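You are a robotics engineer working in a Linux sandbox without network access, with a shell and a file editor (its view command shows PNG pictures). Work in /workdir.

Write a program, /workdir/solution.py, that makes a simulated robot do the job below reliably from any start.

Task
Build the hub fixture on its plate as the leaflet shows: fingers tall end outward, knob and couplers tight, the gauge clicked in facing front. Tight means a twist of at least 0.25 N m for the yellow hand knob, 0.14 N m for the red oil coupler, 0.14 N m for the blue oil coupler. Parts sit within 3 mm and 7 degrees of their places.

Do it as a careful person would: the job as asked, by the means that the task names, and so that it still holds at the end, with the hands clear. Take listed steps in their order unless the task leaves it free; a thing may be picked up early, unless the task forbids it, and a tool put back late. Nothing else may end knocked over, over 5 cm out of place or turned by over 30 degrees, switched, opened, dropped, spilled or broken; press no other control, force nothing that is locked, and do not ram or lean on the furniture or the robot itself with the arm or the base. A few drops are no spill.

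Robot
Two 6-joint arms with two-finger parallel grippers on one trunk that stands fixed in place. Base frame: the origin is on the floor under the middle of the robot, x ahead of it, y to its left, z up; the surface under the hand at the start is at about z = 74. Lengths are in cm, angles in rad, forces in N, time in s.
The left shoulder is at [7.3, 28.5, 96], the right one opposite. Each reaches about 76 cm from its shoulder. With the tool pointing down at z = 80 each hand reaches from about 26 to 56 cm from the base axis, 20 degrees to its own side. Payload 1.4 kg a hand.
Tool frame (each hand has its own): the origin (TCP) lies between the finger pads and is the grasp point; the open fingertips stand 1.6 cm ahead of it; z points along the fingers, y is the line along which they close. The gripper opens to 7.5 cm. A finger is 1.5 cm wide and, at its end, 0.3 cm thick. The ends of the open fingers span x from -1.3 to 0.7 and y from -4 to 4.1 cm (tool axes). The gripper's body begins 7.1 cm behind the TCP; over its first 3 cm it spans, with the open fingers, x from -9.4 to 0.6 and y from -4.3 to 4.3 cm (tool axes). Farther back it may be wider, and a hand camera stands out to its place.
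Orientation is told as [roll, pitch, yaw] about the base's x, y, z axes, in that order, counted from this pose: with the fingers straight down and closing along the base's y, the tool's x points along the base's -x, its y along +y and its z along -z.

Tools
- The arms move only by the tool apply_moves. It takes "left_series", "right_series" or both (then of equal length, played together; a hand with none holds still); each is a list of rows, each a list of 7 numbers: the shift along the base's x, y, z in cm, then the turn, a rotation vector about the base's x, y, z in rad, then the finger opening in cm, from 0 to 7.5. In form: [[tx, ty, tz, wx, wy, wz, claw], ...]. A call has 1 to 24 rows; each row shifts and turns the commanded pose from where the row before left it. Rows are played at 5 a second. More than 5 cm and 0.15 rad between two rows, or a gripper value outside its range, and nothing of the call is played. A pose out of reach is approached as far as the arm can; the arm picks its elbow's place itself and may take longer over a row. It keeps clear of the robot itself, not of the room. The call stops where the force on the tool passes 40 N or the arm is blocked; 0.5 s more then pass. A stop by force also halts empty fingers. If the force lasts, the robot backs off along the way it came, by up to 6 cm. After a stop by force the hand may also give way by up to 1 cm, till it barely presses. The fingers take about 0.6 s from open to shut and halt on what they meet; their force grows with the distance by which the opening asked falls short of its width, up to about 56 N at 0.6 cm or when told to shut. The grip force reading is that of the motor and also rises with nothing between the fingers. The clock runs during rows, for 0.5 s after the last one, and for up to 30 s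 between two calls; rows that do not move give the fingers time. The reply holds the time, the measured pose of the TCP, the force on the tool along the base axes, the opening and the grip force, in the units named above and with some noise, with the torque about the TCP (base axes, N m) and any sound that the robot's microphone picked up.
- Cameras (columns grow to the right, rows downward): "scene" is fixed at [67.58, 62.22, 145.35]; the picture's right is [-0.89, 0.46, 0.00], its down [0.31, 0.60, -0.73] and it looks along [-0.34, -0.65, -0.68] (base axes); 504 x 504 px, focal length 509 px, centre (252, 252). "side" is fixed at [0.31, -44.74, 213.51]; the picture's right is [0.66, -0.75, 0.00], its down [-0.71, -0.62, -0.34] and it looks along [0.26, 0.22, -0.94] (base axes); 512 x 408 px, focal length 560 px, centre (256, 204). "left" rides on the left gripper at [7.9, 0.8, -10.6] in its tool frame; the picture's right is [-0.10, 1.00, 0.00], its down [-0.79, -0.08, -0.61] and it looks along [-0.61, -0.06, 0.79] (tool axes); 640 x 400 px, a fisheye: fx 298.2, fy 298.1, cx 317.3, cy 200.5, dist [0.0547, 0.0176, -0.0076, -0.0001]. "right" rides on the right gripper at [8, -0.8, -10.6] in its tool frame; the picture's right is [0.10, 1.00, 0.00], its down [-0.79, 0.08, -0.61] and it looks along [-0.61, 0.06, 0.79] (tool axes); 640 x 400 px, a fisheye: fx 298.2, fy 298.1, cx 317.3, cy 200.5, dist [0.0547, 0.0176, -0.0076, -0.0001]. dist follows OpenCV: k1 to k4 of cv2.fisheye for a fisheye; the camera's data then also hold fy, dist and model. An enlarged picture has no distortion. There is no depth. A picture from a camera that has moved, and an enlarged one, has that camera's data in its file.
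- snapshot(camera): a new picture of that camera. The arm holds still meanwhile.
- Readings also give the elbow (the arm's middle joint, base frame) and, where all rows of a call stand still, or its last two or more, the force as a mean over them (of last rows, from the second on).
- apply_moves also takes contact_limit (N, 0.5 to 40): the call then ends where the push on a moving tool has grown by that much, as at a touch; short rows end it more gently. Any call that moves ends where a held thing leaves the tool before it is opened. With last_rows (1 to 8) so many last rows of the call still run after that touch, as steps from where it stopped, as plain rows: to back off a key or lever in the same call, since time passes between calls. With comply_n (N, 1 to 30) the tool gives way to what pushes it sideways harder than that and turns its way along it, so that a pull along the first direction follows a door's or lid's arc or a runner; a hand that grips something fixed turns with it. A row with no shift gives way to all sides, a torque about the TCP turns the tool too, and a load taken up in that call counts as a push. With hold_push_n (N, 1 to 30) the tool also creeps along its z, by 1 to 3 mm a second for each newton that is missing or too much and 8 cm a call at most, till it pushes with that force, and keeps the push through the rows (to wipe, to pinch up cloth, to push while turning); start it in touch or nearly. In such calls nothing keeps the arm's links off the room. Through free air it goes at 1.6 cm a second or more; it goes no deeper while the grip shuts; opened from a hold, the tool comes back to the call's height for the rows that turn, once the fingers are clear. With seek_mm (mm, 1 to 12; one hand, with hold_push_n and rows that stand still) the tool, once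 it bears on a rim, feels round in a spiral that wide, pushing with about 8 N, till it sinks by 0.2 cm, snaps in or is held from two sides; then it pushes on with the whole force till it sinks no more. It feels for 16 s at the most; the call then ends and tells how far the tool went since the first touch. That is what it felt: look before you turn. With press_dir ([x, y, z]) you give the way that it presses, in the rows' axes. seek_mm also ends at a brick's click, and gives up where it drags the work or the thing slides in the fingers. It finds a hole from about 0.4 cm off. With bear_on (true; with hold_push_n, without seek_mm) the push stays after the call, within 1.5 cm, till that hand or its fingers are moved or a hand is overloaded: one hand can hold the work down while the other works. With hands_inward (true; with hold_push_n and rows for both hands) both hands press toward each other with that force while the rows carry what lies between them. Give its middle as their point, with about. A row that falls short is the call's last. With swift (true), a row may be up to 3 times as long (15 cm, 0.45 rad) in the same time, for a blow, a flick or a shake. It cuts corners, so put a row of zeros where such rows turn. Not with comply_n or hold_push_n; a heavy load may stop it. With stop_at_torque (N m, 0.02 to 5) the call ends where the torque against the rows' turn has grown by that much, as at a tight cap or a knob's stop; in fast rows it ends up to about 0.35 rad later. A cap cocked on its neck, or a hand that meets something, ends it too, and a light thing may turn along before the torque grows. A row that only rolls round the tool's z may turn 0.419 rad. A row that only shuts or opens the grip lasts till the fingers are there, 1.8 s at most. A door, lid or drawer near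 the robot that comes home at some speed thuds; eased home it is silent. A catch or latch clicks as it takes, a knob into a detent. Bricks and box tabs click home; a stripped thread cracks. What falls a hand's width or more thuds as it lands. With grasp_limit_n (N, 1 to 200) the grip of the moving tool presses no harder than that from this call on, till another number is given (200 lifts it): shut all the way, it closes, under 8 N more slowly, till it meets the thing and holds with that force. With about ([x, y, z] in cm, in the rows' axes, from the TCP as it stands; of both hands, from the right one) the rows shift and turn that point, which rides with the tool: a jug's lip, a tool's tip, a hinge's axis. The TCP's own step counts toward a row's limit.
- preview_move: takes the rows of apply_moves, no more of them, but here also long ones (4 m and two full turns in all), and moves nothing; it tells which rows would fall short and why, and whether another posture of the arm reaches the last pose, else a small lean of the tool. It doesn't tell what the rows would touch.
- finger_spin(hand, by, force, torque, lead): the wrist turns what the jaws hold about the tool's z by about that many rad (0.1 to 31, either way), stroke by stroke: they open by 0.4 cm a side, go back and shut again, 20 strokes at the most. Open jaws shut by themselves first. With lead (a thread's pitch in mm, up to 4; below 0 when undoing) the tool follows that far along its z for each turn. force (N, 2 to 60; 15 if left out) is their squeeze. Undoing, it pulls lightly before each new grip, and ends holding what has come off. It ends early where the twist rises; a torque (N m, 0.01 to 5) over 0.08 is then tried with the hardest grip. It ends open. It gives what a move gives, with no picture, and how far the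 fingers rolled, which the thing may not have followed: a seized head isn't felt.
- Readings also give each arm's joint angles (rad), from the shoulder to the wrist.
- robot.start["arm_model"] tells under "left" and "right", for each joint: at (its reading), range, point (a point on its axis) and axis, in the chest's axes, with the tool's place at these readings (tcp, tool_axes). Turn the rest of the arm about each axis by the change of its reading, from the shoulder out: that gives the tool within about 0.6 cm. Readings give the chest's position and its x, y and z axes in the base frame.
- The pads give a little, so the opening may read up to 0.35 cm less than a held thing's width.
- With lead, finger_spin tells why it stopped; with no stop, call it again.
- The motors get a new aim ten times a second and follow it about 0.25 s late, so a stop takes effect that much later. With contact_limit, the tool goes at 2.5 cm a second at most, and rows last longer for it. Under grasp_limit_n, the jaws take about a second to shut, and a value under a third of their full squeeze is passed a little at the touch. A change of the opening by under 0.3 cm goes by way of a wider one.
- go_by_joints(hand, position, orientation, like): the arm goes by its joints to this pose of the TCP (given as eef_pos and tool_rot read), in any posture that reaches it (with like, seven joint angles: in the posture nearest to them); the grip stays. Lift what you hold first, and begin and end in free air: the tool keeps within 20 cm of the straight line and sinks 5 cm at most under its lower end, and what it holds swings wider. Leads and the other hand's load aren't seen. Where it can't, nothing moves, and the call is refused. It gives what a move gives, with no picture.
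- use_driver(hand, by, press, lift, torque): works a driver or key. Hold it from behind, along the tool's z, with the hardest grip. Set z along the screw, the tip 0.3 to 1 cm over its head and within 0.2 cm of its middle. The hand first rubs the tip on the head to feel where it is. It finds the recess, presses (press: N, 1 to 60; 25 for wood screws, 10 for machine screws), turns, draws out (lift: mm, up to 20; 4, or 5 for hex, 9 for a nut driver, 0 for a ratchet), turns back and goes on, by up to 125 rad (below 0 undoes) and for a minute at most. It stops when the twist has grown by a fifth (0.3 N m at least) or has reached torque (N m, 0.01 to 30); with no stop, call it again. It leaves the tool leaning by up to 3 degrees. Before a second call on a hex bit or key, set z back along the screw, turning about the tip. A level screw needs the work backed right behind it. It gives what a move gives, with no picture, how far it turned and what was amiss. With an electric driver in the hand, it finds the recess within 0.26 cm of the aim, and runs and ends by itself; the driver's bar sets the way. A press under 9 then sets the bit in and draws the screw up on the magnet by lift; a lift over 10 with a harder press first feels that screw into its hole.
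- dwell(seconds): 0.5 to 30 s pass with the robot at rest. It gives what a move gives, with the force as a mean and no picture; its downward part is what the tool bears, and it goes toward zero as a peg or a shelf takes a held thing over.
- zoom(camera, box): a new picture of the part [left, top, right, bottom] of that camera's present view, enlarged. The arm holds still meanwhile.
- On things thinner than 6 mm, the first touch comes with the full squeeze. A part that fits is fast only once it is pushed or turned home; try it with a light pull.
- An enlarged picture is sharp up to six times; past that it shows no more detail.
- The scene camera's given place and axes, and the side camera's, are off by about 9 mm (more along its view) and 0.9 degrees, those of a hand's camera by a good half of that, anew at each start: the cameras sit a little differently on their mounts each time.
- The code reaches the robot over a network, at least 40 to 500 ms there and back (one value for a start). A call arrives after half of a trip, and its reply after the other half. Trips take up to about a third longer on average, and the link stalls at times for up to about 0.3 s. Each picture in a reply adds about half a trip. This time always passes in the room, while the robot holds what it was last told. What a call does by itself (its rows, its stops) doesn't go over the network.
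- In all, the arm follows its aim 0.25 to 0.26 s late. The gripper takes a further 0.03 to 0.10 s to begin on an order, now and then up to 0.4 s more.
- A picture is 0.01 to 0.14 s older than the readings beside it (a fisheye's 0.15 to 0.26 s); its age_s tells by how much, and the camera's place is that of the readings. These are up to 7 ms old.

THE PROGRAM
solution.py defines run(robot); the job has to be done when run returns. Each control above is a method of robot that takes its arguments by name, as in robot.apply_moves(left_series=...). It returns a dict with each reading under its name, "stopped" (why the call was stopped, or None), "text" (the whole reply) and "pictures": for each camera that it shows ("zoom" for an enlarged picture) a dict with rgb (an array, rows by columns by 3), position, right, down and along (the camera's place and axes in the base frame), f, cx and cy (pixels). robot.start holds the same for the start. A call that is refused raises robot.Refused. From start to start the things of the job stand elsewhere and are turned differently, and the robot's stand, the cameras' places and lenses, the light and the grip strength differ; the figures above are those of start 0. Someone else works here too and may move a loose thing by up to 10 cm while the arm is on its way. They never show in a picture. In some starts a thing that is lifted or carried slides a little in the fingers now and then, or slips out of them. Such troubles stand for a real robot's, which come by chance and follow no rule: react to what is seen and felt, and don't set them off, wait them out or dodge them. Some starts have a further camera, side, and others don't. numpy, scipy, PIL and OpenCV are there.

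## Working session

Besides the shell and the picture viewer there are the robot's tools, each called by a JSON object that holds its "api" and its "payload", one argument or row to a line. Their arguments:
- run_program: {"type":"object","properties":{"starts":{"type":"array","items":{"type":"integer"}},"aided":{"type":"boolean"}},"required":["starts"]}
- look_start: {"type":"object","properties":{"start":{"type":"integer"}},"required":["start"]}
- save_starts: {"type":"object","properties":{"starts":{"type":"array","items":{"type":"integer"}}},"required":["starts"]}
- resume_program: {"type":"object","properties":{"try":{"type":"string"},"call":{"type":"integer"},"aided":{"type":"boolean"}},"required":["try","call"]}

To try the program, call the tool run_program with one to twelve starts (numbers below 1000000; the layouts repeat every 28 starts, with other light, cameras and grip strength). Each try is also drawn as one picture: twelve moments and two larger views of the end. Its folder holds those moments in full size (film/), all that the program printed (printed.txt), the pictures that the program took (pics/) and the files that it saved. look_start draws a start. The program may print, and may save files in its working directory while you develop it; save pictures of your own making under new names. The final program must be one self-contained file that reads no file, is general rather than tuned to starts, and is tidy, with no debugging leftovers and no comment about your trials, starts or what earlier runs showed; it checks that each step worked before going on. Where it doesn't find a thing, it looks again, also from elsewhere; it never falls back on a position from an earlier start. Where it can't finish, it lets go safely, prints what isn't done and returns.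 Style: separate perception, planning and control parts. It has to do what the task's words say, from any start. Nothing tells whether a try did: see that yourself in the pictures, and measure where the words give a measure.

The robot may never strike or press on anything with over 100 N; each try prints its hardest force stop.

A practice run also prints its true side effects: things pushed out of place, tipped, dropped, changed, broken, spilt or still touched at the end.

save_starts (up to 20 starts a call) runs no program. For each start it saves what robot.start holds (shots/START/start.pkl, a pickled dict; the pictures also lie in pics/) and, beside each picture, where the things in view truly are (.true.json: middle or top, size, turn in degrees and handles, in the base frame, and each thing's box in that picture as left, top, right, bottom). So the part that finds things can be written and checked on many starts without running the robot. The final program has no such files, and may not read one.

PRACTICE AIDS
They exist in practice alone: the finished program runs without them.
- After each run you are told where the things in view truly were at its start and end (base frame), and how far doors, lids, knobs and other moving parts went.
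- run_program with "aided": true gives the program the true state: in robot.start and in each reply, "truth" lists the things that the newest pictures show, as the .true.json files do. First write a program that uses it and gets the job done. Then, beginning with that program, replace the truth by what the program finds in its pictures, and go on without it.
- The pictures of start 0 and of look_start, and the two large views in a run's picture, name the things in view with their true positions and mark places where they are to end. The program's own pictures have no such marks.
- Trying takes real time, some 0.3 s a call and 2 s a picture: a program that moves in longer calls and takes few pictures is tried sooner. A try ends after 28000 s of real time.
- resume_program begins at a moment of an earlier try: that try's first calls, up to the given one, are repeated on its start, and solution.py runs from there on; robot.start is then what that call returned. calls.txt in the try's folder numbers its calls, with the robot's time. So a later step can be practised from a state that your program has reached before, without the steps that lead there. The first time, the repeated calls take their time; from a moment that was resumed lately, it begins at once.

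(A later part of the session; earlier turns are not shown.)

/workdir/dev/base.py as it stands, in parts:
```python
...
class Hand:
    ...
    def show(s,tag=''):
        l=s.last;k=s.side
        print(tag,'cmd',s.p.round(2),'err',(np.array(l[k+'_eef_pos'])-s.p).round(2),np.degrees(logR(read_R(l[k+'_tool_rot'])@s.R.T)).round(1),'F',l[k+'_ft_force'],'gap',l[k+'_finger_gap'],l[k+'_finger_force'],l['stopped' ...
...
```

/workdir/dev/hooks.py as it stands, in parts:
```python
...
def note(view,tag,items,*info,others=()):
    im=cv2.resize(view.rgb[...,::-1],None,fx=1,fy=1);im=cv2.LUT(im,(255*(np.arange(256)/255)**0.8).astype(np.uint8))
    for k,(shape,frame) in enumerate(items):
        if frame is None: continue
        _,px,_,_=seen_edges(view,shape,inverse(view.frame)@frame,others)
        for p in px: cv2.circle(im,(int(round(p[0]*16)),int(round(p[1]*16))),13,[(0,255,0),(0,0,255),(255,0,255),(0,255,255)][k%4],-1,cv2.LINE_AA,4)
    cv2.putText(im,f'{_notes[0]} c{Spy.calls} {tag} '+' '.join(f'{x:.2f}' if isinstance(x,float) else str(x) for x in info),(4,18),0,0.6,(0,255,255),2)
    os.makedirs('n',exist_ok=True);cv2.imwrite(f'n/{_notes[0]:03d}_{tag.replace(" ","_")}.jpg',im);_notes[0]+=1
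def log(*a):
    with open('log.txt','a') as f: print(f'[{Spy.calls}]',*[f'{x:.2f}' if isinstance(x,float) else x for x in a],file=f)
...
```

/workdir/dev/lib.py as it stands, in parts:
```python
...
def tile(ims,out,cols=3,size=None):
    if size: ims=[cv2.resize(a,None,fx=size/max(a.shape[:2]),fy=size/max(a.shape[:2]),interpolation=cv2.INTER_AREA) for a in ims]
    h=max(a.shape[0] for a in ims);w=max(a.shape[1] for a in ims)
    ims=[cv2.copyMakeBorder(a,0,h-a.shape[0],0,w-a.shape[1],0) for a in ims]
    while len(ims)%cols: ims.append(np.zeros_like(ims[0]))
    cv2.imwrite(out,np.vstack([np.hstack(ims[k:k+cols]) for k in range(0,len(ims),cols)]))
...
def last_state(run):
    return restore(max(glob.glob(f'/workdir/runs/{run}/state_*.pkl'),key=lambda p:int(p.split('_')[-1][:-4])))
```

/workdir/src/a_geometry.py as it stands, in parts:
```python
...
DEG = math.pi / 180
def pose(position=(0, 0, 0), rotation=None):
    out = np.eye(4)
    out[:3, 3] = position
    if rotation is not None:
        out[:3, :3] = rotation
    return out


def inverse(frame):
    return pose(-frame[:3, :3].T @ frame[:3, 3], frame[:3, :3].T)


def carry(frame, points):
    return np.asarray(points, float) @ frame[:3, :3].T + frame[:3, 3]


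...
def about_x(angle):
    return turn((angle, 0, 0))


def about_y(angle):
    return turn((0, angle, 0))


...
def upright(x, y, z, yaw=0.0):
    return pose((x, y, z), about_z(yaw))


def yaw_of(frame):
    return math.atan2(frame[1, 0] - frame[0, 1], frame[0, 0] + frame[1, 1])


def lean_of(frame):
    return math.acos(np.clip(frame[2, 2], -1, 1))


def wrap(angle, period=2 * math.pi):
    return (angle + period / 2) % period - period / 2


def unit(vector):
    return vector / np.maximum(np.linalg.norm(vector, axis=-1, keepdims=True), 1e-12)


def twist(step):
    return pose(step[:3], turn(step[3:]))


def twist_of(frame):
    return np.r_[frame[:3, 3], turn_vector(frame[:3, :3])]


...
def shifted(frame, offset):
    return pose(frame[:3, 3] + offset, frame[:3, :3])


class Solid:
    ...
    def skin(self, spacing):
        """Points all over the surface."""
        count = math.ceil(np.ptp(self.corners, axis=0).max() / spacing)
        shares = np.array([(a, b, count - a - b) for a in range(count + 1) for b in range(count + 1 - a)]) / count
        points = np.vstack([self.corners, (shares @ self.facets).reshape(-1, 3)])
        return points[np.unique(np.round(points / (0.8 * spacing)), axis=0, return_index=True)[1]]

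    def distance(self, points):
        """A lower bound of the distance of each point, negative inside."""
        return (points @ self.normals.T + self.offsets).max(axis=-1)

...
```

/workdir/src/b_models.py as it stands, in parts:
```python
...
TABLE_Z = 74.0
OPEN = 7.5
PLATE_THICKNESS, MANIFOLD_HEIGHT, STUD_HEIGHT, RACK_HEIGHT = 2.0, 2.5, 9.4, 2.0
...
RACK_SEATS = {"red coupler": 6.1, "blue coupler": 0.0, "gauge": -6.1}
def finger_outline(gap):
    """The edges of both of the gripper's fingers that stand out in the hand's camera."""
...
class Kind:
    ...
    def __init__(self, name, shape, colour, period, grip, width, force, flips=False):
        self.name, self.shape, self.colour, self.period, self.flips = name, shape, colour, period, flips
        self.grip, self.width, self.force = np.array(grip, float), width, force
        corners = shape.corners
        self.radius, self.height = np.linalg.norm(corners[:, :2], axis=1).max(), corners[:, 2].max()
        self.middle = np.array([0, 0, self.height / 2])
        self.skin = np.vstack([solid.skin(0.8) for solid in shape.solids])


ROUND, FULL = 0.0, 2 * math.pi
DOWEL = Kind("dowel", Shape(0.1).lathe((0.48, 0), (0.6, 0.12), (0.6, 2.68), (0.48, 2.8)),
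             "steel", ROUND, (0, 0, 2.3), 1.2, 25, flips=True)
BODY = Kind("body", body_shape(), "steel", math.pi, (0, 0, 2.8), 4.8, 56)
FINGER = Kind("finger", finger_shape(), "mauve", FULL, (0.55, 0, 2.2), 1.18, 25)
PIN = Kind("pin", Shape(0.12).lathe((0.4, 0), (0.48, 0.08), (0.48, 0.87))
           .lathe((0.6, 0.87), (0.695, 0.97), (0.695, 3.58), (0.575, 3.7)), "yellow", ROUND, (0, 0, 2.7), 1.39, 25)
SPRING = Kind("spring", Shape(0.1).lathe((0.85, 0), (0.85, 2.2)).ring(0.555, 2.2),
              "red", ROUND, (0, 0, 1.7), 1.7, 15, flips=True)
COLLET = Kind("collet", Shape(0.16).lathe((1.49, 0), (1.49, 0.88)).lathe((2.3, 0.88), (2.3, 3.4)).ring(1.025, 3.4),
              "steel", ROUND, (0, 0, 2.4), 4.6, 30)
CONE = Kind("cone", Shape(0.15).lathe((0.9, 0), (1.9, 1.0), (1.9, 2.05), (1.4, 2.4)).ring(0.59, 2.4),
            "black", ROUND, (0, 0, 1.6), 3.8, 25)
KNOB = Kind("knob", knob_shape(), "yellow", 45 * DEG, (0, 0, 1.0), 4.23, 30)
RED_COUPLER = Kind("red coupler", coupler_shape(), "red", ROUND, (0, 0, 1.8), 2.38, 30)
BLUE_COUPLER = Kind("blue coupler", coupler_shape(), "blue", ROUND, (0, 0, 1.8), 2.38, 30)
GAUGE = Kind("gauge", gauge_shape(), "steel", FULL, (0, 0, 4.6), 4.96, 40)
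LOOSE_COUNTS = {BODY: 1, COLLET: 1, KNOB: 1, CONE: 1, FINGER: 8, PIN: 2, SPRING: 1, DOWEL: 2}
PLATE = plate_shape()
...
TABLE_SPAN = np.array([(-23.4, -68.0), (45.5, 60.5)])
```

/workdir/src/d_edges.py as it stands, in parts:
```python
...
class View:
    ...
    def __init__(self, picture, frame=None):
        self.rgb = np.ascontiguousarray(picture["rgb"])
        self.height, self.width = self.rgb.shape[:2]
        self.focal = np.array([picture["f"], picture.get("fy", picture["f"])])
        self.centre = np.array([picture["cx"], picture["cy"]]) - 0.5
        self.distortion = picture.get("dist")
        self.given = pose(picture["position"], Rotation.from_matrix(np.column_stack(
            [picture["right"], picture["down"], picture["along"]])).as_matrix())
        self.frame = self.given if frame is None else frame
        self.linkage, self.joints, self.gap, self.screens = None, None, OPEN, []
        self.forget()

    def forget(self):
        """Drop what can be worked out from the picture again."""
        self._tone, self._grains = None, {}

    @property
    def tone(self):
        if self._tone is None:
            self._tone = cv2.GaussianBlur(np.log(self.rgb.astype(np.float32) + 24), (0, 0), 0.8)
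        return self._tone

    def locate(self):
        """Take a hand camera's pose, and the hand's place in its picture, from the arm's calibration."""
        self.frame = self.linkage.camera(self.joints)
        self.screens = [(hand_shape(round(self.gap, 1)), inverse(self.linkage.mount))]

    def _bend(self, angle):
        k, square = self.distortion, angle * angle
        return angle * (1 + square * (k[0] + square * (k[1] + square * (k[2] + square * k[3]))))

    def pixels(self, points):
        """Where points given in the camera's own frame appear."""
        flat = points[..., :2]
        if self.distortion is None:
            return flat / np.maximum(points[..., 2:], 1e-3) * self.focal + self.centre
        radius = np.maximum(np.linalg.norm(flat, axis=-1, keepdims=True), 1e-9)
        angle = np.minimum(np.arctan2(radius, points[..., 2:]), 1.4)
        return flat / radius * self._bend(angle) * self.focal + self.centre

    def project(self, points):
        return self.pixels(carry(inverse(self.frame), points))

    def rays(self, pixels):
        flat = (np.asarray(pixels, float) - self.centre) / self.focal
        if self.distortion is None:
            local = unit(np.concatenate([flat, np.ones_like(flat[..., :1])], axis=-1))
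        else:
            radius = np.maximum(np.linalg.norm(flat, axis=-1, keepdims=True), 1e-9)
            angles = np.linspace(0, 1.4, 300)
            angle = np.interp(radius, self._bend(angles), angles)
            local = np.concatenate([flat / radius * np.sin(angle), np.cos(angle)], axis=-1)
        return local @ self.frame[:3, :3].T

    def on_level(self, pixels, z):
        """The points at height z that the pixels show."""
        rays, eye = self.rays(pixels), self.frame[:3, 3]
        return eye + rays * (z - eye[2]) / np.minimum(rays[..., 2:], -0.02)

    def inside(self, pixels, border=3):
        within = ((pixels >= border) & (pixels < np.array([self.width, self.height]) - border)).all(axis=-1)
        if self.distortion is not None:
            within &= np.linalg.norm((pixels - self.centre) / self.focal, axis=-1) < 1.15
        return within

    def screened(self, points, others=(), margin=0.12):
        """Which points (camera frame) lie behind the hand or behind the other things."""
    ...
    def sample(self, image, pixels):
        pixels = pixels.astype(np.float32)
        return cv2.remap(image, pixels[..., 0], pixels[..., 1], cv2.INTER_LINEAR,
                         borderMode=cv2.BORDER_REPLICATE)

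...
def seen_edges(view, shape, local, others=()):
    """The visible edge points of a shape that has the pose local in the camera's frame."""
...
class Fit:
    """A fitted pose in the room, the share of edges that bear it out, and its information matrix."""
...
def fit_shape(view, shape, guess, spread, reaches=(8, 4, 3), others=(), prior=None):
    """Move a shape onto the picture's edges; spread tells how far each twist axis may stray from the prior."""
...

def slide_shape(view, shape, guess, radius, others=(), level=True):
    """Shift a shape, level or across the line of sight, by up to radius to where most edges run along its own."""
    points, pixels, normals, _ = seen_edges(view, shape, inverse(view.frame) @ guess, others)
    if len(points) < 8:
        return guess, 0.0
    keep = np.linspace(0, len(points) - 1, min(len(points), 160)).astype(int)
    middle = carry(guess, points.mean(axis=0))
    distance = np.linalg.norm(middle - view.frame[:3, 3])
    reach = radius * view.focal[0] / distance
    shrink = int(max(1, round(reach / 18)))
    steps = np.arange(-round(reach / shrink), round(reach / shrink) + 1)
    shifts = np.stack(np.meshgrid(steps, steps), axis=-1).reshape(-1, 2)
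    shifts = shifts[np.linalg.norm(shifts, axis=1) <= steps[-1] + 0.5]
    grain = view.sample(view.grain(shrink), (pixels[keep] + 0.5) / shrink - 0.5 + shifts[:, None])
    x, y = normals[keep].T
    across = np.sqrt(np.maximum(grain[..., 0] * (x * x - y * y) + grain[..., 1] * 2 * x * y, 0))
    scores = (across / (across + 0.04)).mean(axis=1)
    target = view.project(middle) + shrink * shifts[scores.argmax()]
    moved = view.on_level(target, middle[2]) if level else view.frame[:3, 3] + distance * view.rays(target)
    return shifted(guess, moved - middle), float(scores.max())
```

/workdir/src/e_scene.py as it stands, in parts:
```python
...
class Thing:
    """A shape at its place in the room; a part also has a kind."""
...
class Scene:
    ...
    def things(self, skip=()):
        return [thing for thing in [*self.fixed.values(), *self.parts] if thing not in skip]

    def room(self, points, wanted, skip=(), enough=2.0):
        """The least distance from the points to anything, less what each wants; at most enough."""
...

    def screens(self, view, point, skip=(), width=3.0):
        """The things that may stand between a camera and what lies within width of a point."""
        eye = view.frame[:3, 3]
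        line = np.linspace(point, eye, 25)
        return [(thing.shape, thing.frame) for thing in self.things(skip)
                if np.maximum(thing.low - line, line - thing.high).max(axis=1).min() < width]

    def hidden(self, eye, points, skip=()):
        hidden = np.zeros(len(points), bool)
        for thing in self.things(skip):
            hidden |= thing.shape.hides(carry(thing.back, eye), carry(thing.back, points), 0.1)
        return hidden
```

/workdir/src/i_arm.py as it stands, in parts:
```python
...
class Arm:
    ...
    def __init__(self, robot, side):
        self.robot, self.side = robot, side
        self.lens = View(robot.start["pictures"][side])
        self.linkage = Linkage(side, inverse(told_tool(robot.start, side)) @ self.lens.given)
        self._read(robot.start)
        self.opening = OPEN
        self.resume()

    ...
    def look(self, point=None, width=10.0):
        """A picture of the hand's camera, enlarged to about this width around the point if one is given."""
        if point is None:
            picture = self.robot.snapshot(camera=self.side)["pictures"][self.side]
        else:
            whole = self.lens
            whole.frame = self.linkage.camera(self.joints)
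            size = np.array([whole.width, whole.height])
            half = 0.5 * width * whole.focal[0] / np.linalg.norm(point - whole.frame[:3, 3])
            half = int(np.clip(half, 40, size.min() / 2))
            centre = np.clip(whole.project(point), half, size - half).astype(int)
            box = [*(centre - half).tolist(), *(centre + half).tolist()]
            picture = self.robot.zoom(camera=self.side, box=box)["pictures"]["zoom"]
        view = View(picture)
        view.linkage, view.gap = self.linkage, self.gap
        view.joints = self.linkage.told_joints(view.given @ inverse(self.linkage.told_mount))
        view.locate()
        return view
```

View /workdir/w/a.png

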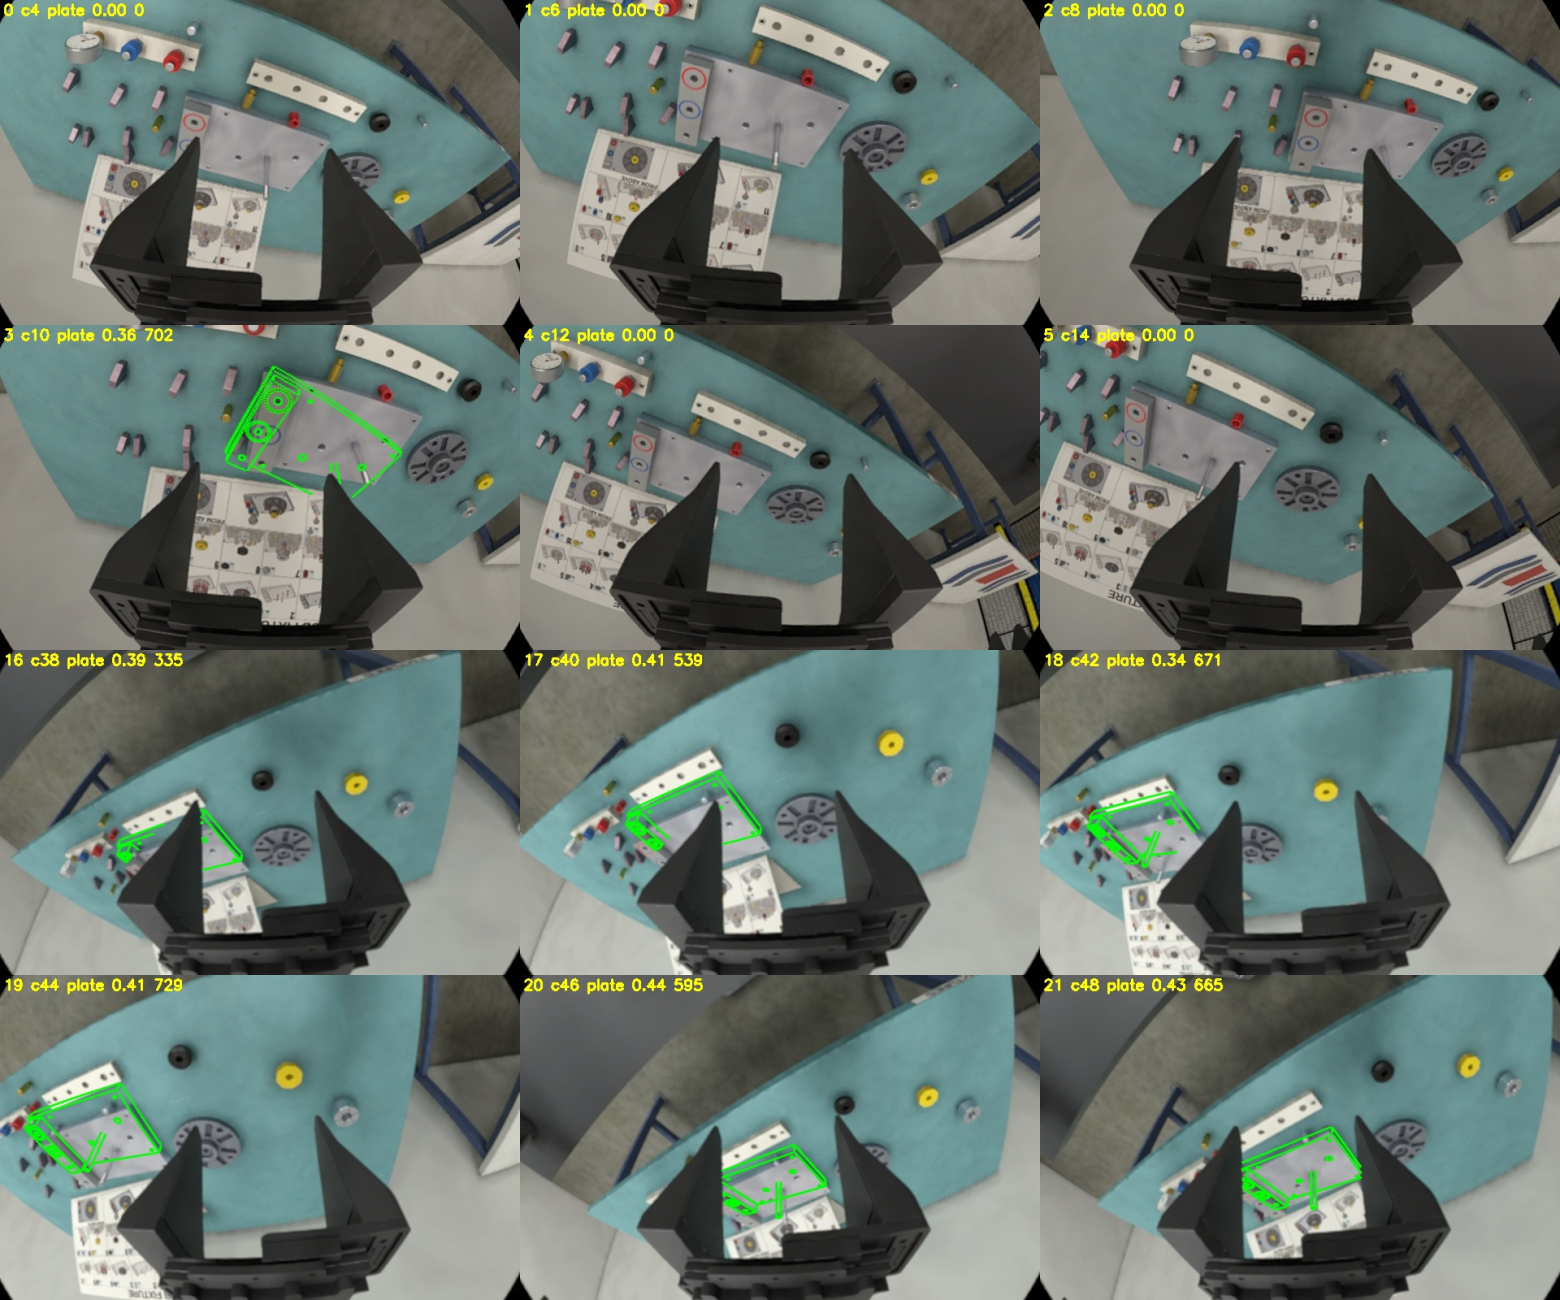

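```bash
cd /workdir && cat > w/t.py <<'E'
exec(open('dev/lib.py').read())
ims=[]
for s,i in ((0,14),(16,30),(21,12),(21,32)):
    w=last_state(f'015_start{s}');v=w.views[i]
    t=cv2.GaussianBlur(np.log(v.rgb.astype(np.float32)+4),(0,0),0.8);ch=np.dstack([t[...,1]-t[...,0],t[...,2]-t[...,1]])
    m=(ch[...,0]>0.2)&(np.abs(ch[...,1])<0.35)&(t[...,1]>4);c=np.median(ch[m],axis=0);print(c,np.percentile(ch[m],[5,95],axis=0).T,np.percentile(t[m][:,1],[1,50,99]))
    d=np.linalg.norm((ch-c)*(1,1.5),axis=2)/c[0]
    ims+=[v.rgb[...,::-1],cv2.applyColorMap(np.clip(d*255,0,255).astype(np.uint8),cv2.COLORMAP_JET)]
tile(ims,'w/a.png',2)
E
OMP_NUM_THREADS=1 python w/t.py
```

```text
[0.432 0.043] [[0.347 0.48 ]
 [0.03  0.056]] [4.103 4.87  5.008]
[ 0.315 -0.053] [[ 0.262  0.348]
 [-0.069 -0.042]] [4.314 4.848 5.022]
[0.417 0.046] [[0.358 0.45 ]
 [0.035 0.059]] [4.29  5.119 5.22 ]
[0.416 0.056] [[0.327 0.446]
 [0.041 0.068]] [4.162 5.144 5.257]
```

View /workdir/w/a.png

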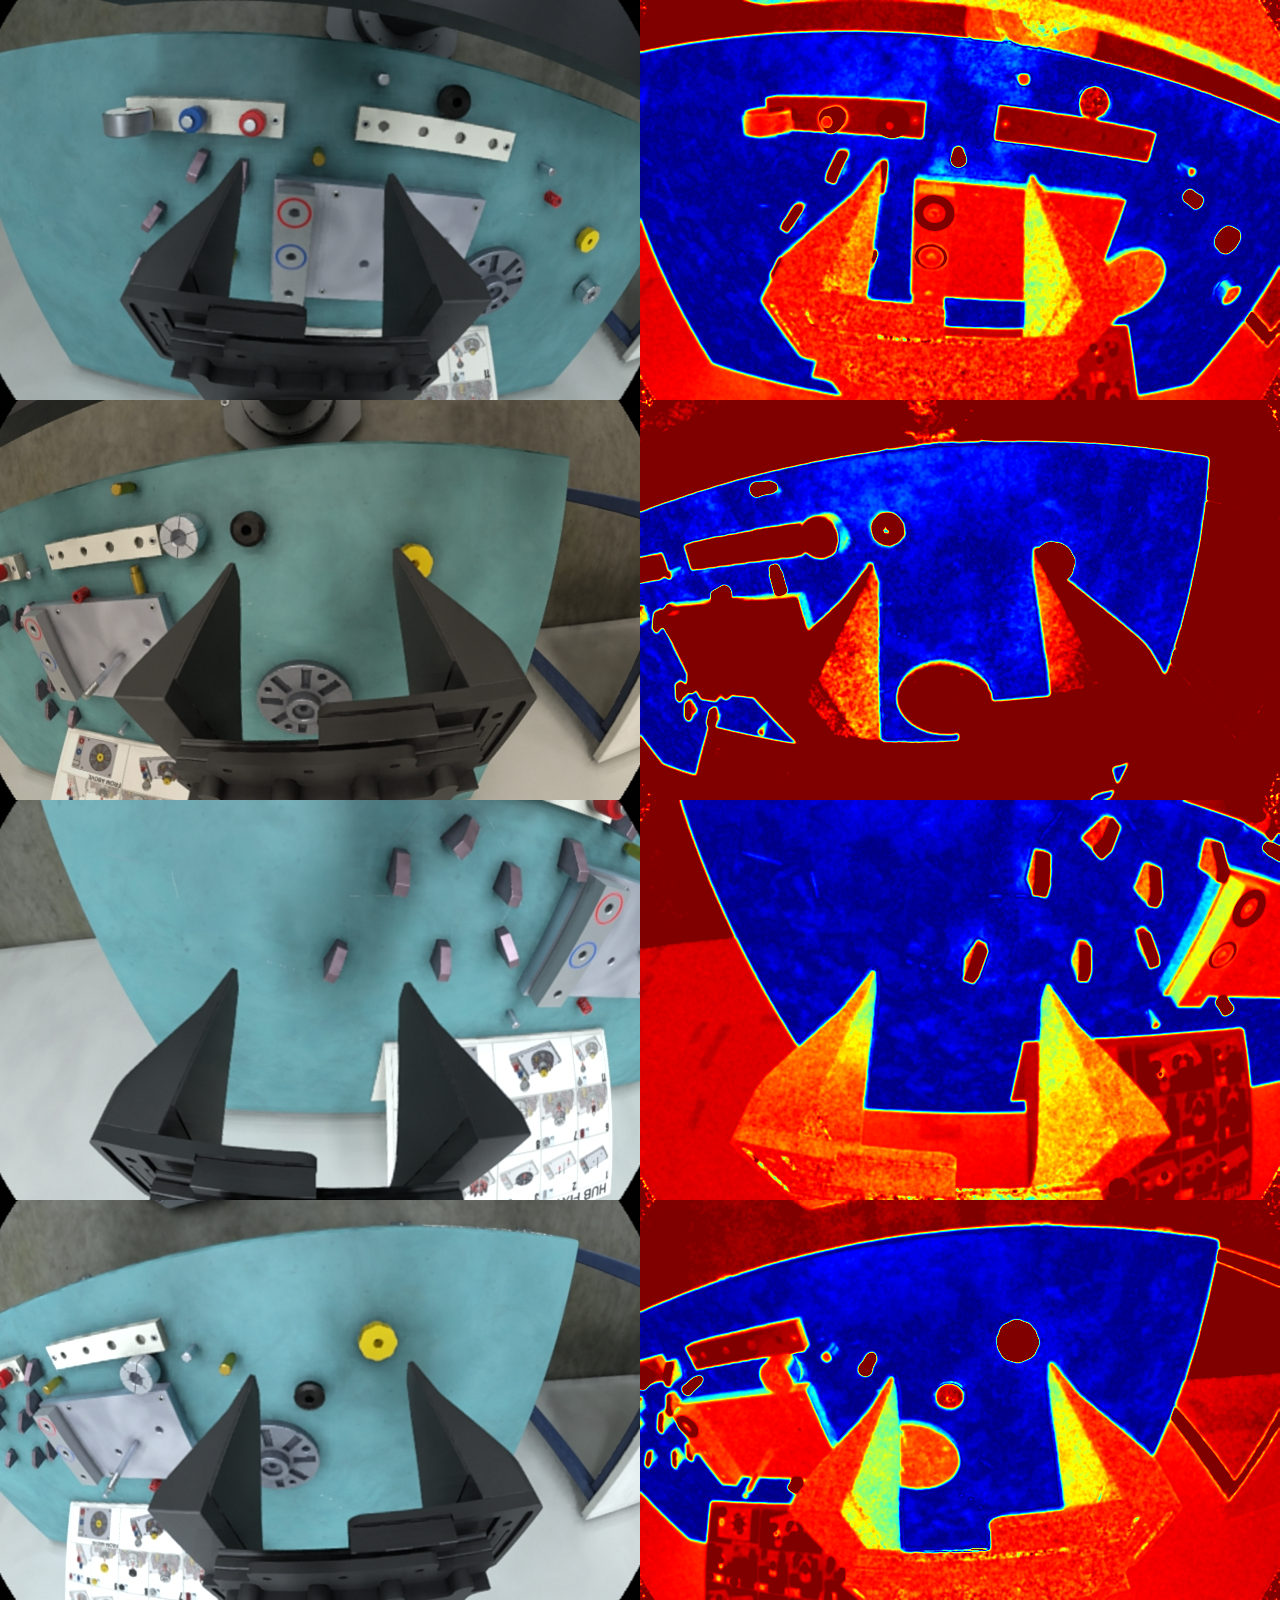

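```bash
cd /workdir && cat > w/t.py <<'E'
exec(open('dev/lib.py').read())
K={'dowel':DOWEL,'pin':PIN,'body':BODY,'finger':FINGER,'spring':SPRING,'collet':COLLET,'cone':CONE}
D={}
for s in (0,16,21):
  w=last_state(f'015_start{s}')
  for v in w.views:
    v.locate()
    t=cv2.GaussianBlur(np.log(v.rgb.astype(np.float32)+4),(0,0),0.8);ch=np.dstack([t[...,1]-t[...,0],t[...,2]-t[...,1],t[...,1]])
    m=(ch[...,0]>0.2)&(np.abs(ch[...,1])<0.35)&(t[...,1]>4);c=np.median(ch[m],axis=0);ch=ch-c+(0.42,0.04,0)
    for tr in w.truth:
        k=[K[n] for n in K if n in tr['name']][0]
        if tr['tilt']>5: continue
        fr=upright(*tr['centre'][:2],74,tr['yaw']*DEG);p=carry(inverse(v.frame)@fr,k.middle)
        px=v.pixels(p)
        if np.linalg.norm(p)>38 or not v.inside(px,25) or px[1]>150 or w.scene.hidden(v.frame[:3,3],fr[None,:3,3]+(0,0,.5))[0]: continue
        f=fit_shape(v,k.shape,slide_shape(v,k.shape,fr,1.8)[0],[.3,.3,.01,.001,.001,.05],(4,3))
        if f.support<0.6: continue
        hull=cv2.convexHull(v.project(carry(f.frame,k.shape.corners)).round().astype(np.int32));mk=np.zeros(m.shape,np.uint8);cv2.fillConvexPoly(mk,hull,1);mk=cv2.erode(mk,np.ones((3,3)))
        D.setdefault(k.name,[]).append(ch[mk>0])
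    v.forget()
im=[]
for n,x in D.items():
    x=np.vstack(x);print(n,len(D[n]),np.percentile(x,[5,25,50,75,95],axis=0).T.round(2).tolist())
E
OMP_NUM_THREADS=1 python w/t.py
```

```text
pin 39 [[-0.15, -0.05, 0.16, 0.27, 0.37], [-1.02, -0.91, -0.8, -0.61, -0.35], [-0.92, -0.65, -0.49, -0.22, 0.09]]
cone 12 [[-0.01, 0.01, 0.03, 0.11, 0.39], [-0.05, -0.02, 0.0, 0.02, 0.05], [-2.43, -1.63, -1.43, -1.07, -0.63]]
finger 87 [[-0.13, -0.09, 0.03, 0.19, 0.35], [0.08, 0.1, 0.11, 0.14, 0.17], [-1.33, -1.05, -0.68, -0.29, 0.11]]
body 12 [[0.06, 0.07, 0.08, 0.1, 0.23], [0.07, 0.08, 0.09, 0.11, 0.15], [-1.12, -0.71, -0.34, -0.18, -0.03]]
spring 10 [[-1.65, -1.3, -1.08, -0.88, -0.52], [0.04, 0.06, 0.07, 0.09, 0.11], [-2.07, -1.5, -1.2, -0.97, -0.64]]
dowel 33 [[0.06, 0.15, 0.31, 0.4, 0.5], [0.03, 0.05, 0.07, 0.08, 0.09], [-0.64, -0.37, -0.21, -0.03, 0.35]]
collet 18 [[0.05, 0.07, 0.08, 0.15, 0.31], [0.02, 0.03, 0.05, 0.07, 0.1], [-0.53, -0.28, -0.1, 0.07, 0.31]]
```

```bash
cd /workdir && python - <<'E'
p='/workdir/src/d_edges.py';s=open(p).read()
s=s.replace('''        self._tone, self._grains = None, {}
''','''        self._tone, self._hues, self._grains = None, None, {}
''')
s=s.replace('''    def locate(self):''','''    @property
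    def hues(self):
        """Green over red, blue over green, and brightness, each as a logarithm."""
        if self._hues is None:
            red, green, blue = cv2.split(cv2.GaussianBlur(np.log(self.rgb.astype(np.float32) + 4), (0, 0), 0.8))
            self._hues = np.dstack([green - red, blue - green, green])
        return self._hues

    def paint(self, colour):
        """How surely each pixel has this colour, judged against the light that the teal table shows."""
        green, blue, bright = np.moveaxis(self.hues - self.table_hues + np.float32((0.42, 0.04, 0)), 2, 0)
        margins = {
            "table": lambda: [(0.14 - np.abs(green - 0.42)) / 0.06, (0.1 - np.abs(blue - 0.04)) / 0.04],
            "steel": lambda: [(0.29 - green) / 0.14, (green + 0.04) / 0.04, (blue + 0.02) / 0.04, (bright + 1.2) / 0.3],
            "mauve": lambda: [(0.28 - green) / 0.12, (green + 0.4) / 0.1, (blue - 0.065) / 0.03],
            "pink": lambda: [(-0.02 - green) / 0.04, (green + 0.3) / 0.1, (blue - 0.07) / 0.03],
            "black": lambda: [(0.3 - green) / 0.1, (green + 0.3) / 0.1, (0.1 - blue) / 0.04, (-0.7 - bright) / 0.3],
            "yellow": lambda: [(-0.3 - blue) / 0.15, (green + 0.7) / 0.1],
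            "red": lambda: [(-0.4 - green) / 0.2, (blue + 0.3) / 0.1],
            "blue": lambda: [(green - 0.6) / 0.2, (blue - 0.25) / 0.1]}[colour]()
        return np.clip(0.5 + np.min(margins, axis=0), 0, 1)

    def cover(self, things, margin):
        """A mask of the hand and of these shapes in their frames, grown by so many pixels."""
        mask, to_camera = np.zeros((self.height, self.width), np.uint8), inverse(self.frame)
        for shape, frame in self.screens + [(shape, to_camera @ frame) for shape, frame in things]:
            for solid in shape.solids:
                points = carry(frame, solid.outline)
                points = points[points[:, 2] > 0.15 * np.linalg.norm(points, axis=1)]
                if len(points) > 2:
                    cv2.fillConvexPoly(mask, cv2.convexHull(self.pixels(points).round().astype(np.int32)), 1)
        return cv2.dilate(mask, cv2.getStructuringElement(cv2.MORPH_ELLIPSE, (2 * margin + 1,) * 2)) > 0

    def scale_at(self, point):
        """Pixels per centimetre."""
        return self.focal[0] / np.linalg.norm(point - self.frame[:3, 3])

    def locate(self):''')
s=s.replace('''        self.linkage, self.joints, self.gap, self.screens = None, None, OPEN, []
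''','''        self.linkage, self.joints, self.gap, self.screens, self.table_hues = None, None, OPEN, [], None
''')
a=s.index('def slide_shape')
s=s[:a]+'''def filling(view, paint, shape, frame, shifts=np.zeros((1, 2))):
    """For each shift in pixels, how much more paint lies inside the shape's outline than just around it."""
    hull = cv2.convexHull(view.project(carry(frame, shape.corners)).astype(np.float32))[:, 0]
    hull = np.vstack([hull, hull[:1]])
    lengths = np.r_[0, np.cumsum(np.linalg.norm(np.diff(hull, axis=0), axis=1))]
    rim = np.stack([np.interp(np.linspace(0, lengths[-1], 24, endpoint=False), lengths, axis) for axis in hull.T], 1)
    middle = rim.mean(axis=0)
    inner = np.vstack([middle + share * (rim[::step] - middle) for share, step in ((0.8, 1), (0.5, 2), (0.2, 6))])
    outer = rim + unit(rim - middle) * max(2.5, 0.2 * view.scale_at(frame[:3, 3]))
    inside, around = (view.sample(paint, points + shifts[:, None]).mean(axis=1) for points in (inner, outer))
    return inside - around


def slide_shape(view, shape, guess, radius, others=(), level=True, paint=None):
    """Shift a shape, level or across the line of sight, by up to radius to where it suits the picture best."""
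    points, pixels, normals, _ = seen_edges(view, shape, inverse(view.frame) @ guess, others)
    if len(points) < 8:
        return guess, 0.0
    keep = np.linspace(0, len(points) - 1, min(len(points), 130)).astype(int)
    middle = carry(guess, points.mean(axis=0))
    reach = radius * view.scale_at(middle)
    shrink = int(max(1, round(reach / 14)))
    steps = np.arange(-round(reach / shrink), round(reach / shrink) + 1)
    shifts = np.stack(np.meshgrid(steps, steps), axis=-1).reshape(-1, 2)
    shifts = shifts[np.linalg.norm(shifts, axis=1) <= steps[-1] + 0.5]
    grain = view.sample(view.grain(shrink), (pixels[keep] + 0.5) / shrink - 0.5 + shifts[:, None])
    x, y = normals[keep].T.astype(np.float32)
    across = np.sqrt(np.maximum(grain[..., 0] * (x * x - y * y) + grain[..., 1] * (2 * x * y), 0))
    scores = (across / (across + 0.04)).mean(axis=1)
    if paint is not None:
        scores = scores + 0.6 * filling(view, paint, shape, guess, shrink * shifts)
    target = view.project(middle) + shrink * shifts[scores.argmax()]
    eye = view.frame[:3, 3]
    moved = view.on_level(target, middle[2]) if level else eye + np.linalg.norm(middle - eye) * view.rays(target)
    return shifted(guess, moved - middle), float(scores.max())


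'''
open(p,'w').write(s)
p='/workdir/src/a_geometry.py';s=open(p).read()
s=s.replace('''    def distance(self, points):
        """A lower''','''    @functools.cached_property
    def outline(self):
        """The corners and, on a large body, points between them."""
        size = (self.high - self.low).max()
        return self.corners if size < 5 else self.skin(size / 8)

    def distance(self, points):
        """A lower''')
s=s.replace('''    @property
    def corners(self):''','''    @functools.cached_property
    def corners(self):''')
open(p,'w').write(s)
p='/workdir/src/b_models.py';s=open(p).read()
s=s.replace('''        self.skin = np.vstack([solid.skin(0.8) for solid in shape.solids])
''','''        self.skin = np.vstack([solid.skin(0.8) for solid in shape.solids])

    def rests(self, standing):
        """Poses in which it can stand as it is to be fitted, or else rest otherwise, with its middle over the origin."""
        if standing:
            tips = [(np.eye(3), self.period)]
        elif self.period == FULL:
            tips = [(about_x(90 * DEG), FULL), (about_x(-90 * DEG), FULL), (about_y(90 * DEG), FULL)]
        else:
            tips = [(about_y(90 * DEG), math.pi if self.flips else FULL)]
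            tips += [] if self.flips else [(about_x(math.pi), self.period)]
        for tip, period in tips:
            lift = -(self.shape.corners @ tip.T)[:, 2].min()
            base = pose((*-(tip @ self.middle)[:2], lift), tip)
            for yaw in np.arange(0, max(period, 0.01), min(20 * DEG, 0.8 / self.radius)):
                yield upright(0, 0, 0, yaw) @ base
''')
open(p,'w').write(s)
p='/workdir/src/i_arm.py';s=open(p).read()
s=s.replace('''        view.linkage, view.gap = self.linkage, self.gap
''','''        self.table_hues = table_hues(view, self.table_hues)
        view.linkage, view.gap, view.table_hues = self.linkage, self.gap, self.table_hues
''')
s=s.replace('''        self.opening = OPEN
''','''        self.opening, self.table_hues = OPEN, table_hues(self.lens, np.float32((0.42, 0.04, 4.9)))
''')
open(p,'w').write(s)
p='/workdir/src/e_scene.py';s=open(p).read()
s=s.replace('''    def screens(self''','''    def outlines(self, skip=()):
        return [(thing.shape, thing.frame) for thing in self.things(skip)]

    def on_table(self, points, margin):
        local = carry(inverse(self.plate), points)[..., :2]
        return ((local > TABLE_SPAN[0] + margin) & (local < TABLE_SPAN[1] - margin)).all(axis=-1)

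    def screens(self''')
open(p,'w').write(s)
E
cat > src/f_finding.py <<'E'
# =============================================================================
# Perception: finding the plate and the parts
# =============================================================================

def table_hues(view, earlier):
    """The table's colour in this camera, if the picture shows enough of it."""
    hues = view.hues[::3, ::3]
    teal = (hues[..., 0] > 0.18) & (np.abs(hues[..., 1]) < 0.3) & (hues[..., 2] > 3.8)
    return np.median(hues[teal], axis=0) if teal.mean() > 0.2 else earlier


def find_plate(view):
    """Fit the plate where a grey patch of its size lies amid the table's colour; gives the best fit."""
    step, best = 0.5, Fit(None)
    grid = np.stack(np.meshgrid(np.arange(10, 90, step), np.arange(-60, 50, step), indexing="ij"), axis=-1)
    pixels = view.project(np.dstack([grid, np.full(grid.shape[:2], TABLE_Z + PLATE_THICKNESS)]))
    paint = np.where(view.cover([], 3), 0, view.paint("steel") - view.paint("table"))
    plan = view.sample(paint.astype(np.float32), pixels) * view.inside(pixels)
    inner, outer = (cv2.boxFilter(plan, -1, (round(width / step), round(depth / step)), normalize=False)
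                    for depth, width in ((17, 26), (24, 33)))
    scores = 2 * inner - outer
    middle = grid[np.unravel_index(scores.argmax(), scores.shape)]
    for yaw in (0, -0.1, 0.1):
        guess = upright(*middle, TABLE_Z + PLATE_THICKNESS, yaw) @ pose((0, 4, 0))
        fit = fit_shape(view, PLATE, slide_shape(view, PLATE, guess, 2.5)[0], [2, 2, 2, 0.06, 0.06, 0.1],
                        (16, 12, 8, 4, 3))
        best = max(best, fit, key=lambda fit: fit.support)
    return best


def measure_mount(view, tool):
    """Learn from the gripper's fingers in the picture how the camera sits on the hand."""
    view.screens, linkage = [], view.linkage
    fit = fit_shape(view, finger_outline(view.gap), tool, [0.6] * 3 + [0.008] * 3, (40, 24, 16, 8, 4, 3))
    note(view, "mount", [(finger_outline(view.gap), fit.frame)], fit.support)  #D
    if fit.support > 0.6:
        mount = inverse(fit.frame) @ view.frame
        slopes = np.stack([twist_of(mount @ twist(-step) @ inverse(mount)) for step in 1e-4 * np.eye(6)], 1) / 1e-4
        linkage.mount_seen = twist_of(inverse(linkage.told_mount) @ mount)
        linkage.mount_information = 0.3 * slopes.T @ fit.information @ slopes


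def level_stiffness(frame, shift, height, lean, yaw):
    """A prior for a twist in this frame, from spreads along and about the room's axes."""
    axes = np.kron(np.eye(2), frame[:3, :3])
    return axes.T @ np.diag(np.array([shift, shift, height, lean, lean, yaw]) ** -2.0) @ axes


def unexplained(view, scene, colour, skip=()):
    """The paint of a colour, undecided where the hand or a known thing is."""
    margin = round(max(3, 0.35 * view.scale_at(view.on_level(view.centre, TABLE_Z))))
    return np.where(view.cover(scene.outlines(skip), margin), np.float32(0.5), view.paint(colour))


def match_part(view, scene, kind, guesses, radius, paint, skip=()):
    """Fit the best few of the guessed resting poses; gives a score from 0 to 1 and the pose."""
    others = scene.screens(view, guesses[0][:3, 3], skip, kind.radius + radius)
    slid = sorted((slide_shape(view, kind.shape, guess, radius, others, paint=paint) for guess in guesses),
                  key=lambda entry: -entry[1])
    best, scale = (0.0, guesses[0]), view.scale_at(guesses[0][:3, 3])
    reaches = [reach for reach in (24, 12, 6) if reach < 0.5 * scale] + [4, 3]
    for guess, _ in slid[:4]:
        spin = 0.001 if kind.period == ROUND and lean_of(guess) < 0.1 else 0.15
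        fit = fit_shape(view, kind.shape, guess, level_stiffness(guess, 0.3, 0.03, 0.003, spin), reaches, others)
        frame = shifted(fit.frame, (0, 0, guess[2, 3] - fit.frame[2, 3])) if scale < 20 else fit.frame
        shown = min(1.0, fit.count / (0.3 * len(kind.shape.points)))
        best = max(best, (shown * (fit.support + filling(view, paint, kind.shape, frame)[0]) / 2, frame),
                   key=lambda entry: entry[0])
    return best


def rests_at(view, pixel, kind, standing, level=TABLE_Z):
    """The resting poses of a kind on this level whose middle shows at the pixel."""
    return [shifted(rest, (*view.on_level(pixel, level + carry(rest, kind.middle)[2])[:2], level))
            for rest in kind.rests(standing)]


def witness(views, scene, part):
    """How well a few other views that should show the part bear it out."""
    scores = []
    for view in sorted(views, key=lambda view: -view.scale_at(part.middle)):
        pixels, local = view.project(part.middle), carry(inverse(view.frame), part.middle[None])
        if (len(scores) < 4 and view.inside(pixels, 12) and not view.screened(local, margin=0.6)[0]
                and not scene.hidden(view.frame[:3, 3], part.middle[None], [part])[0]):
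            paint = view.paint(part.kind.colour)
            frame = slide_shape(view, part.shape, part.frame, 0.7, paint=paint)[0]
            scores.append(filling(view, paint, part.shape, frame)[0])
            view.forget()
    return np.median(scores) if scores else None


def seeds(view, scene, colour, least):
    """The innermost pixel and the area in cm2 of each patch of a colour on the table that nothing known explains."""
    paint = unexplained(view, scene, "pink" if colour == "mauve" else colour) > 0.7
    count, labels, stats, _ = cv2.connectedComponentsWithStats(paint.astype(np.uint8))
    depth = cv2.distanceTransform(np.pad(paint, 1).astype(np.uint8), cv2.DIST_L2, 3)[1:-1, 1:-1]
    for index in np.flatnonzero(stats[1:, cv2.CC_STAT_AREA] >= 12) + 1:
        left, top, width, height, area = stats[index]
        window = np.s_[top:top + height, left:left + width]
        rows, columns = np.nonzero((labels[window] == index) & (depth[window] >= 0.8 * depth[window].max()))
        if len(rows) and depth[window].max() > 1.5:
            pixel = np.array([left + columns[len(rows) // 2], top + rows[len(rows) // 2]], float)
            point = view.on_level(pixel, TABLE_Z + 2)
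            area = area / view.scale_at(point) ** 2
            if (area > least and view.inside(pixel, 6) and scene.on_table(point, 0.3)
                    and np.linalg.norm(point - view.frame[:3, 3]) < 46):
                yield pixel, area


def find_parts(views, scene, wanted):
    """Add to the scene the loose parts of the wanted kinds that the views show."""
    for least, enough in ((0.25, 0.72), (0.25, 0.5)):
        for view in views:
            for colour in dict.fromkeys(kind.colour for kind in wanted):
                for pixel, area in list(seeds(view, scene, colour, least)):
                    kinds = [kind for kind in wanted if kind.colour == colour
                             and 0.08 * kind.radius ** 2 < area < 5 * kind.radius * max(kind.radius, kind.height)]
                    if kinds:
                        add_part(view, views, scene, pixel, kinds, enough)
            view.forget()


def add_part(view, views, scene, pixel, kinds, enough):
    paint = unexplained(view, scene, kinds[0].colour)
    if paint[int(pixel[1]), int(pixel[0])] <= 0.5:
        return
    best = (0.0, None, None)
    for standing in (True, False):
        for kind in kinds:
            score, frame = match_part(view, scene, kind, rests_at(view, pixel, kind, standing),
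                                      0.6 * kind.radius + 1.0, paint)
            best = max(best, (score - 0.05 * (not standing), frame, kind), key=lambda entry: entry[0])
        if best[0] > 0.8:
            break
    score, frame, kind = best
    if score > enough:
        part = Thing(kind.shape, frame, kind)
        core = carry(frame, kind.middle + 0.5 * (kind.skin - kind.middle))
        clear = scene.room(core, np.zeros(len(core))) > 0
        seen = witness([other for other in views if other is not view], scene, part) if clear else 0
        log("  candidate", kind.name, part.middle.round(1), round(lean_of(frame) / DEG), score, seen)  #D
        if seen is None or seen > 0.2:
            scene.parts.append(part)


E
cat > w/t.py <<'E'
exec(open('dev/lib.py').read())
log=lambda *a:print(*[round(float(x),2) if isinstance(x,(float,np.floating)) else x for x in a]) if V else None
V=len(sys.argv)>2
for s in sys.argv[1].split(','):
  w=last_state(s);th={}
  for v in w.views:
    v.locate();v._hues=None;th[v.linkage]=v.table_hues=table_hues(v,th.get(v.linkage))
  sc=w.scene
  for k in (RED_COUPLER,BLUE_COUPLER,GAUGE): sc.parts.append(Thing(k.shape,sc.fixed['rack'].frame@pose((0,RACK_SEATS[k.name],2)),k))
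  t=time.time();find_parts(w.views[::-1],sc,list(LOOSE_COUNTS));print(s,'time',round(time.time()-t,1),{k.name:sum(p.kind is k for p in sc.parts) for k in LOOSE_COUNTS})
  for tr in w.truth:
    c=[p for p in sc.parts if p.kind.name in tr['name']]
    if not c: print('missing',tr['name']);continue
    p=min(c,key=lambda p:np.linalg.norm(carry(p.frame,p.kind.middle)-tr['centre']))
    print('  ',p.kind.name,(carry(p.frame,p.kind.middle)-tr['centre'])[:2].round(1),round(lean_of(p.frame)/DEG)-tr['tilt'],round(wrap(yaw_of(p.frame)-tr['yaw']*DEG,p.kind.period)/DEG) if p.kind.period else '',end=';')
  print()
E
OMP_NUM_THREADS=1 python w/t.py 015_start0,015_start16,015_start21 v
```

```text
  candidate body [47.5  4.2 75.6] 0 0.82 0.63
  candidate pin [ 29.5 -24.   75.9] 0 0.91 0.95
  candidate finger [ 31.7 -37.4  75.7] 0 0.85 0.96
  candidate finger [ 32.6 -32.4  75.7] 0 0.94 0.97
  candidate knob [39.1 22.2 74.7] 0 0.95 0.99
  candidate spring [32.4  9.8 75.1] 0 0.78 0.99
  candidate finger [ 53.9 -24.5  75.7] 0 0.77 0.87
  candidate collet [49.8 29.4 75.7] 0 0.75 0.8
  candidate pin [ 44.3 -34.1  75.9] 0 0.85 0.96
  candidate finger [ 48.4 -38.5  75.7] 0 0.8 0.93
  candidate finger [ 47.4 -48.   75.7] 0 0.76 0.96
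  candidate finger [ 38.2 -36.7  75.7] 0 0.84 0.81
  candidate finger [ 38.8 -44.   75.7] 0 0.76 0.77
  candidate cone [22.  -9.8 75.2] 0 0.84 0.88
  candidate dowel [28.1  6.2 75.4] 0 0.72 0.54
  candidate finger [ 56.7 -38.4  75.7] 0 0.88 0.75
  candidate dowel [ 20.8 -18.1  75.4] 0 0.58 0.62
015_start0 time 62.2 {'body': 1, 'collet': 1, 'knob': 1, 'cone': 1, 'finger': 8, 'pin': 2, 'spring': 1, 'dowel': 2}
   dowel [-0.7 -0.4] 0 ;   pin [-1.3 -0.7] 0 ;   dowel [-1.2 -0.1] 0 ;   pin [-1.3 -0.5] 0 ;   body [-1.1 -0.9] 0 89;   finger [-1.4 -0.6] 0 -3;   finger [-1.5 -0.5] 0 -3;   finger [-1.6 -0.4] 0 -3;   finger [-1.7 -0.4] 0 -3;   finger [-1.5 -0.6] 0 -4;   finger [-1.7 -0.6] 0 -2;   finger [-1.5 -0.6] 0 -1;   finger [-1.9 -0.5] 0 -3;   spring [-0.6 -0.5] 0 ;   collet [-0.3 -0.9] 0 ;   cone [-1.1 -0.3] 0 ;
  candidate collet [30.7 -6.8 75.7] 0 0.89 0.8
  candidate pin [ 24.5 -13.4  75.9] 0 0.82 0.97
  candidate pin [ 35.8 -15.4  74.7] 90 0.8 1.0
  candidate cone [30.9  0.5 75.2] 0 0.94 0.9
  candidate body [55.3  4.4 75.6] 0 0.8 0.79
  candidate knob [35.8 18.4 74.7] 0 0.86 0.99
  candidate finger [ 55.7 -47.2  75.7] 0 0.77 0.87
  candidate spring [ 37.2 -25.7  75.1] 0 0.75 0.87
  candidate finger [ 40.  -49.2  75.7] 0 0.77 0.93
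  candidate finger [ 40.6 -43.   75.7] 0 0.83 0.82
  candidate dowel [ 32.9 -34.2  75.4] 0 0.75 0.31
  candidate finger [ 39.7 -39.1  75.7] 0 0.88 0.66
  candidate finger [ 44.  -57.5  75.7] 0 0.95 0.91
  candidate finger [ 53.  -41.3  75.7] 0 0.95 0.95
  candidate finger [ 61.1 -48.3  75.7] 0 0.9 0.64
  candidate finger [ 62.  -41.7  75.7] 0 0.8 0.96
  candidate collet [ 72.9 -43.5  76.3] 90 0.51 0.17
  candidate spring [ 69.6 -42.9  74.8] 90 0.59 0.36
  candidate dowel [ 68.4 -47.7  74.6] 90 0.54 0.4
015_start16 time 88.0 {'body': 1, 'collet': 1, 'knob': 1, 'cone': 1, 'finger': 8, 'pin': 2, 'spring': 2, 'dowel': 2}
   dowel [-0.9 -0.1] 0 ;   pin [-1.  -0.1] 0 ;   dowel [  4.3 -18.6] 90 ;   pin [-0.9 -0.2] 0 ;   body [-1.2 -0.3] 0 0;   finger [-0.7  0.1] 0 2;   finger [-0.8 -0. ] 0 5;   finger [-0.5 -0.1] 0 -4;   finger [-0.6  0.1] 0 -1;   finger [-0.9  0.1] 0 0;   finger [-1.1  0.3] 0 1;   finger [-0.9  0. ] 0 0;   finger [-0.7  0. ] 0 1;   spring [-0.9 -0.1] 0 ;   collet [-1.  -0.2] 0 ;   cone [-1.  -0.2] 0 ;
  candidate knob [47.  44.9 74.7] 0 0.97 1.0
  candidate pin [47.  -1.6 75.9] 0 0.9 0.98
  candidate pin [47.4 27.5 75.9] 0 0.93 0.97
  candidate cone [53.1 36.2 75.2] 0 0.76 0.94
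  candidate finger [49.7 -9.8 75.7] 0 0.89 0.9
  candidate body [64.1 29.6 75.6] 0 0.73 0.82
  candidate collet [47.4 15.5 75.7] 0 0.76 0.66
  candidate spring [69.8  6.4 75.1] 0 0.76 0.99
  candidate finger [ 60.5 -13.4  75.7] 0 0.89 1.0
  candidate finger [ 62.6 -20.4  75.7] 0 0.77 0.87
  candidate finger [ 63.1 -31.7  75.7] 0 0.77 0.91
  candidate finger [ 53.5 -16.   75.7] 0 0.77 0.77
  candidate finger [ 49.7 -21.9  75.7] 0 0.74 0.97
  candidate finger [44.7 -5.1 75.7] 0 0.75 0.76
  candidate finger [ 53.4 -26.7  75.7] 0 0.76 0.9
  candidate dowel [45.7 22.9 75.4] 0 0.61 0.43
  candidate pin [ 83.9 -14.8  74.7] 90 0.6 0.02
  candidate dowel [34.6 12.3 74.6] 90 0.57 0.06
  candidate spring [ 82.8 -18.2  74.9] 90 0.56 0.0
  candidate pin [ 89.8 -14.8  74.7] 90 0.66 0.57
  candidate spring [ 83.9 -20.6  74.9] 90 0.53 0.16
  candidate spring [ 83.7 -20.8  74.9] 90 0.51 0.15
  candidate pin [ 87.5 -14.1  75.9] 0 0.53 0.52
015_start21 time 108.5 {'body': 1, 'collet': 1, 'knob': 1, 'cone': 1, 'finger': 8, 'pin': 4, 'spring': 1, 'dowel': 1}
   dowel [1.2 0. ] 0 ;   pin [1.1 0.1] 0 ;   dowel [-25.4  29.6] 0 ;   pin [1.2 0.1] 0 ;   body [1.1 0.1] 0 0;   finger [1.4 0.2] 0 0;   finger [1.1 0.1] 0 -1;   finger [1.3 0.2] 0 -2;   finger [1.2 0.2] 0 0;   finger [1.3 0.2] 0 0;   finger [1.1 0.1] 0 -2;   finger [1.2 0.3] 0 -2;   finger [1.2 0.2] 0 -1;   spring [1.1 0.1] 0 ;   collet [1.3 0.1] 0 ;   cone [1.2 0.1] 0 ;
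```

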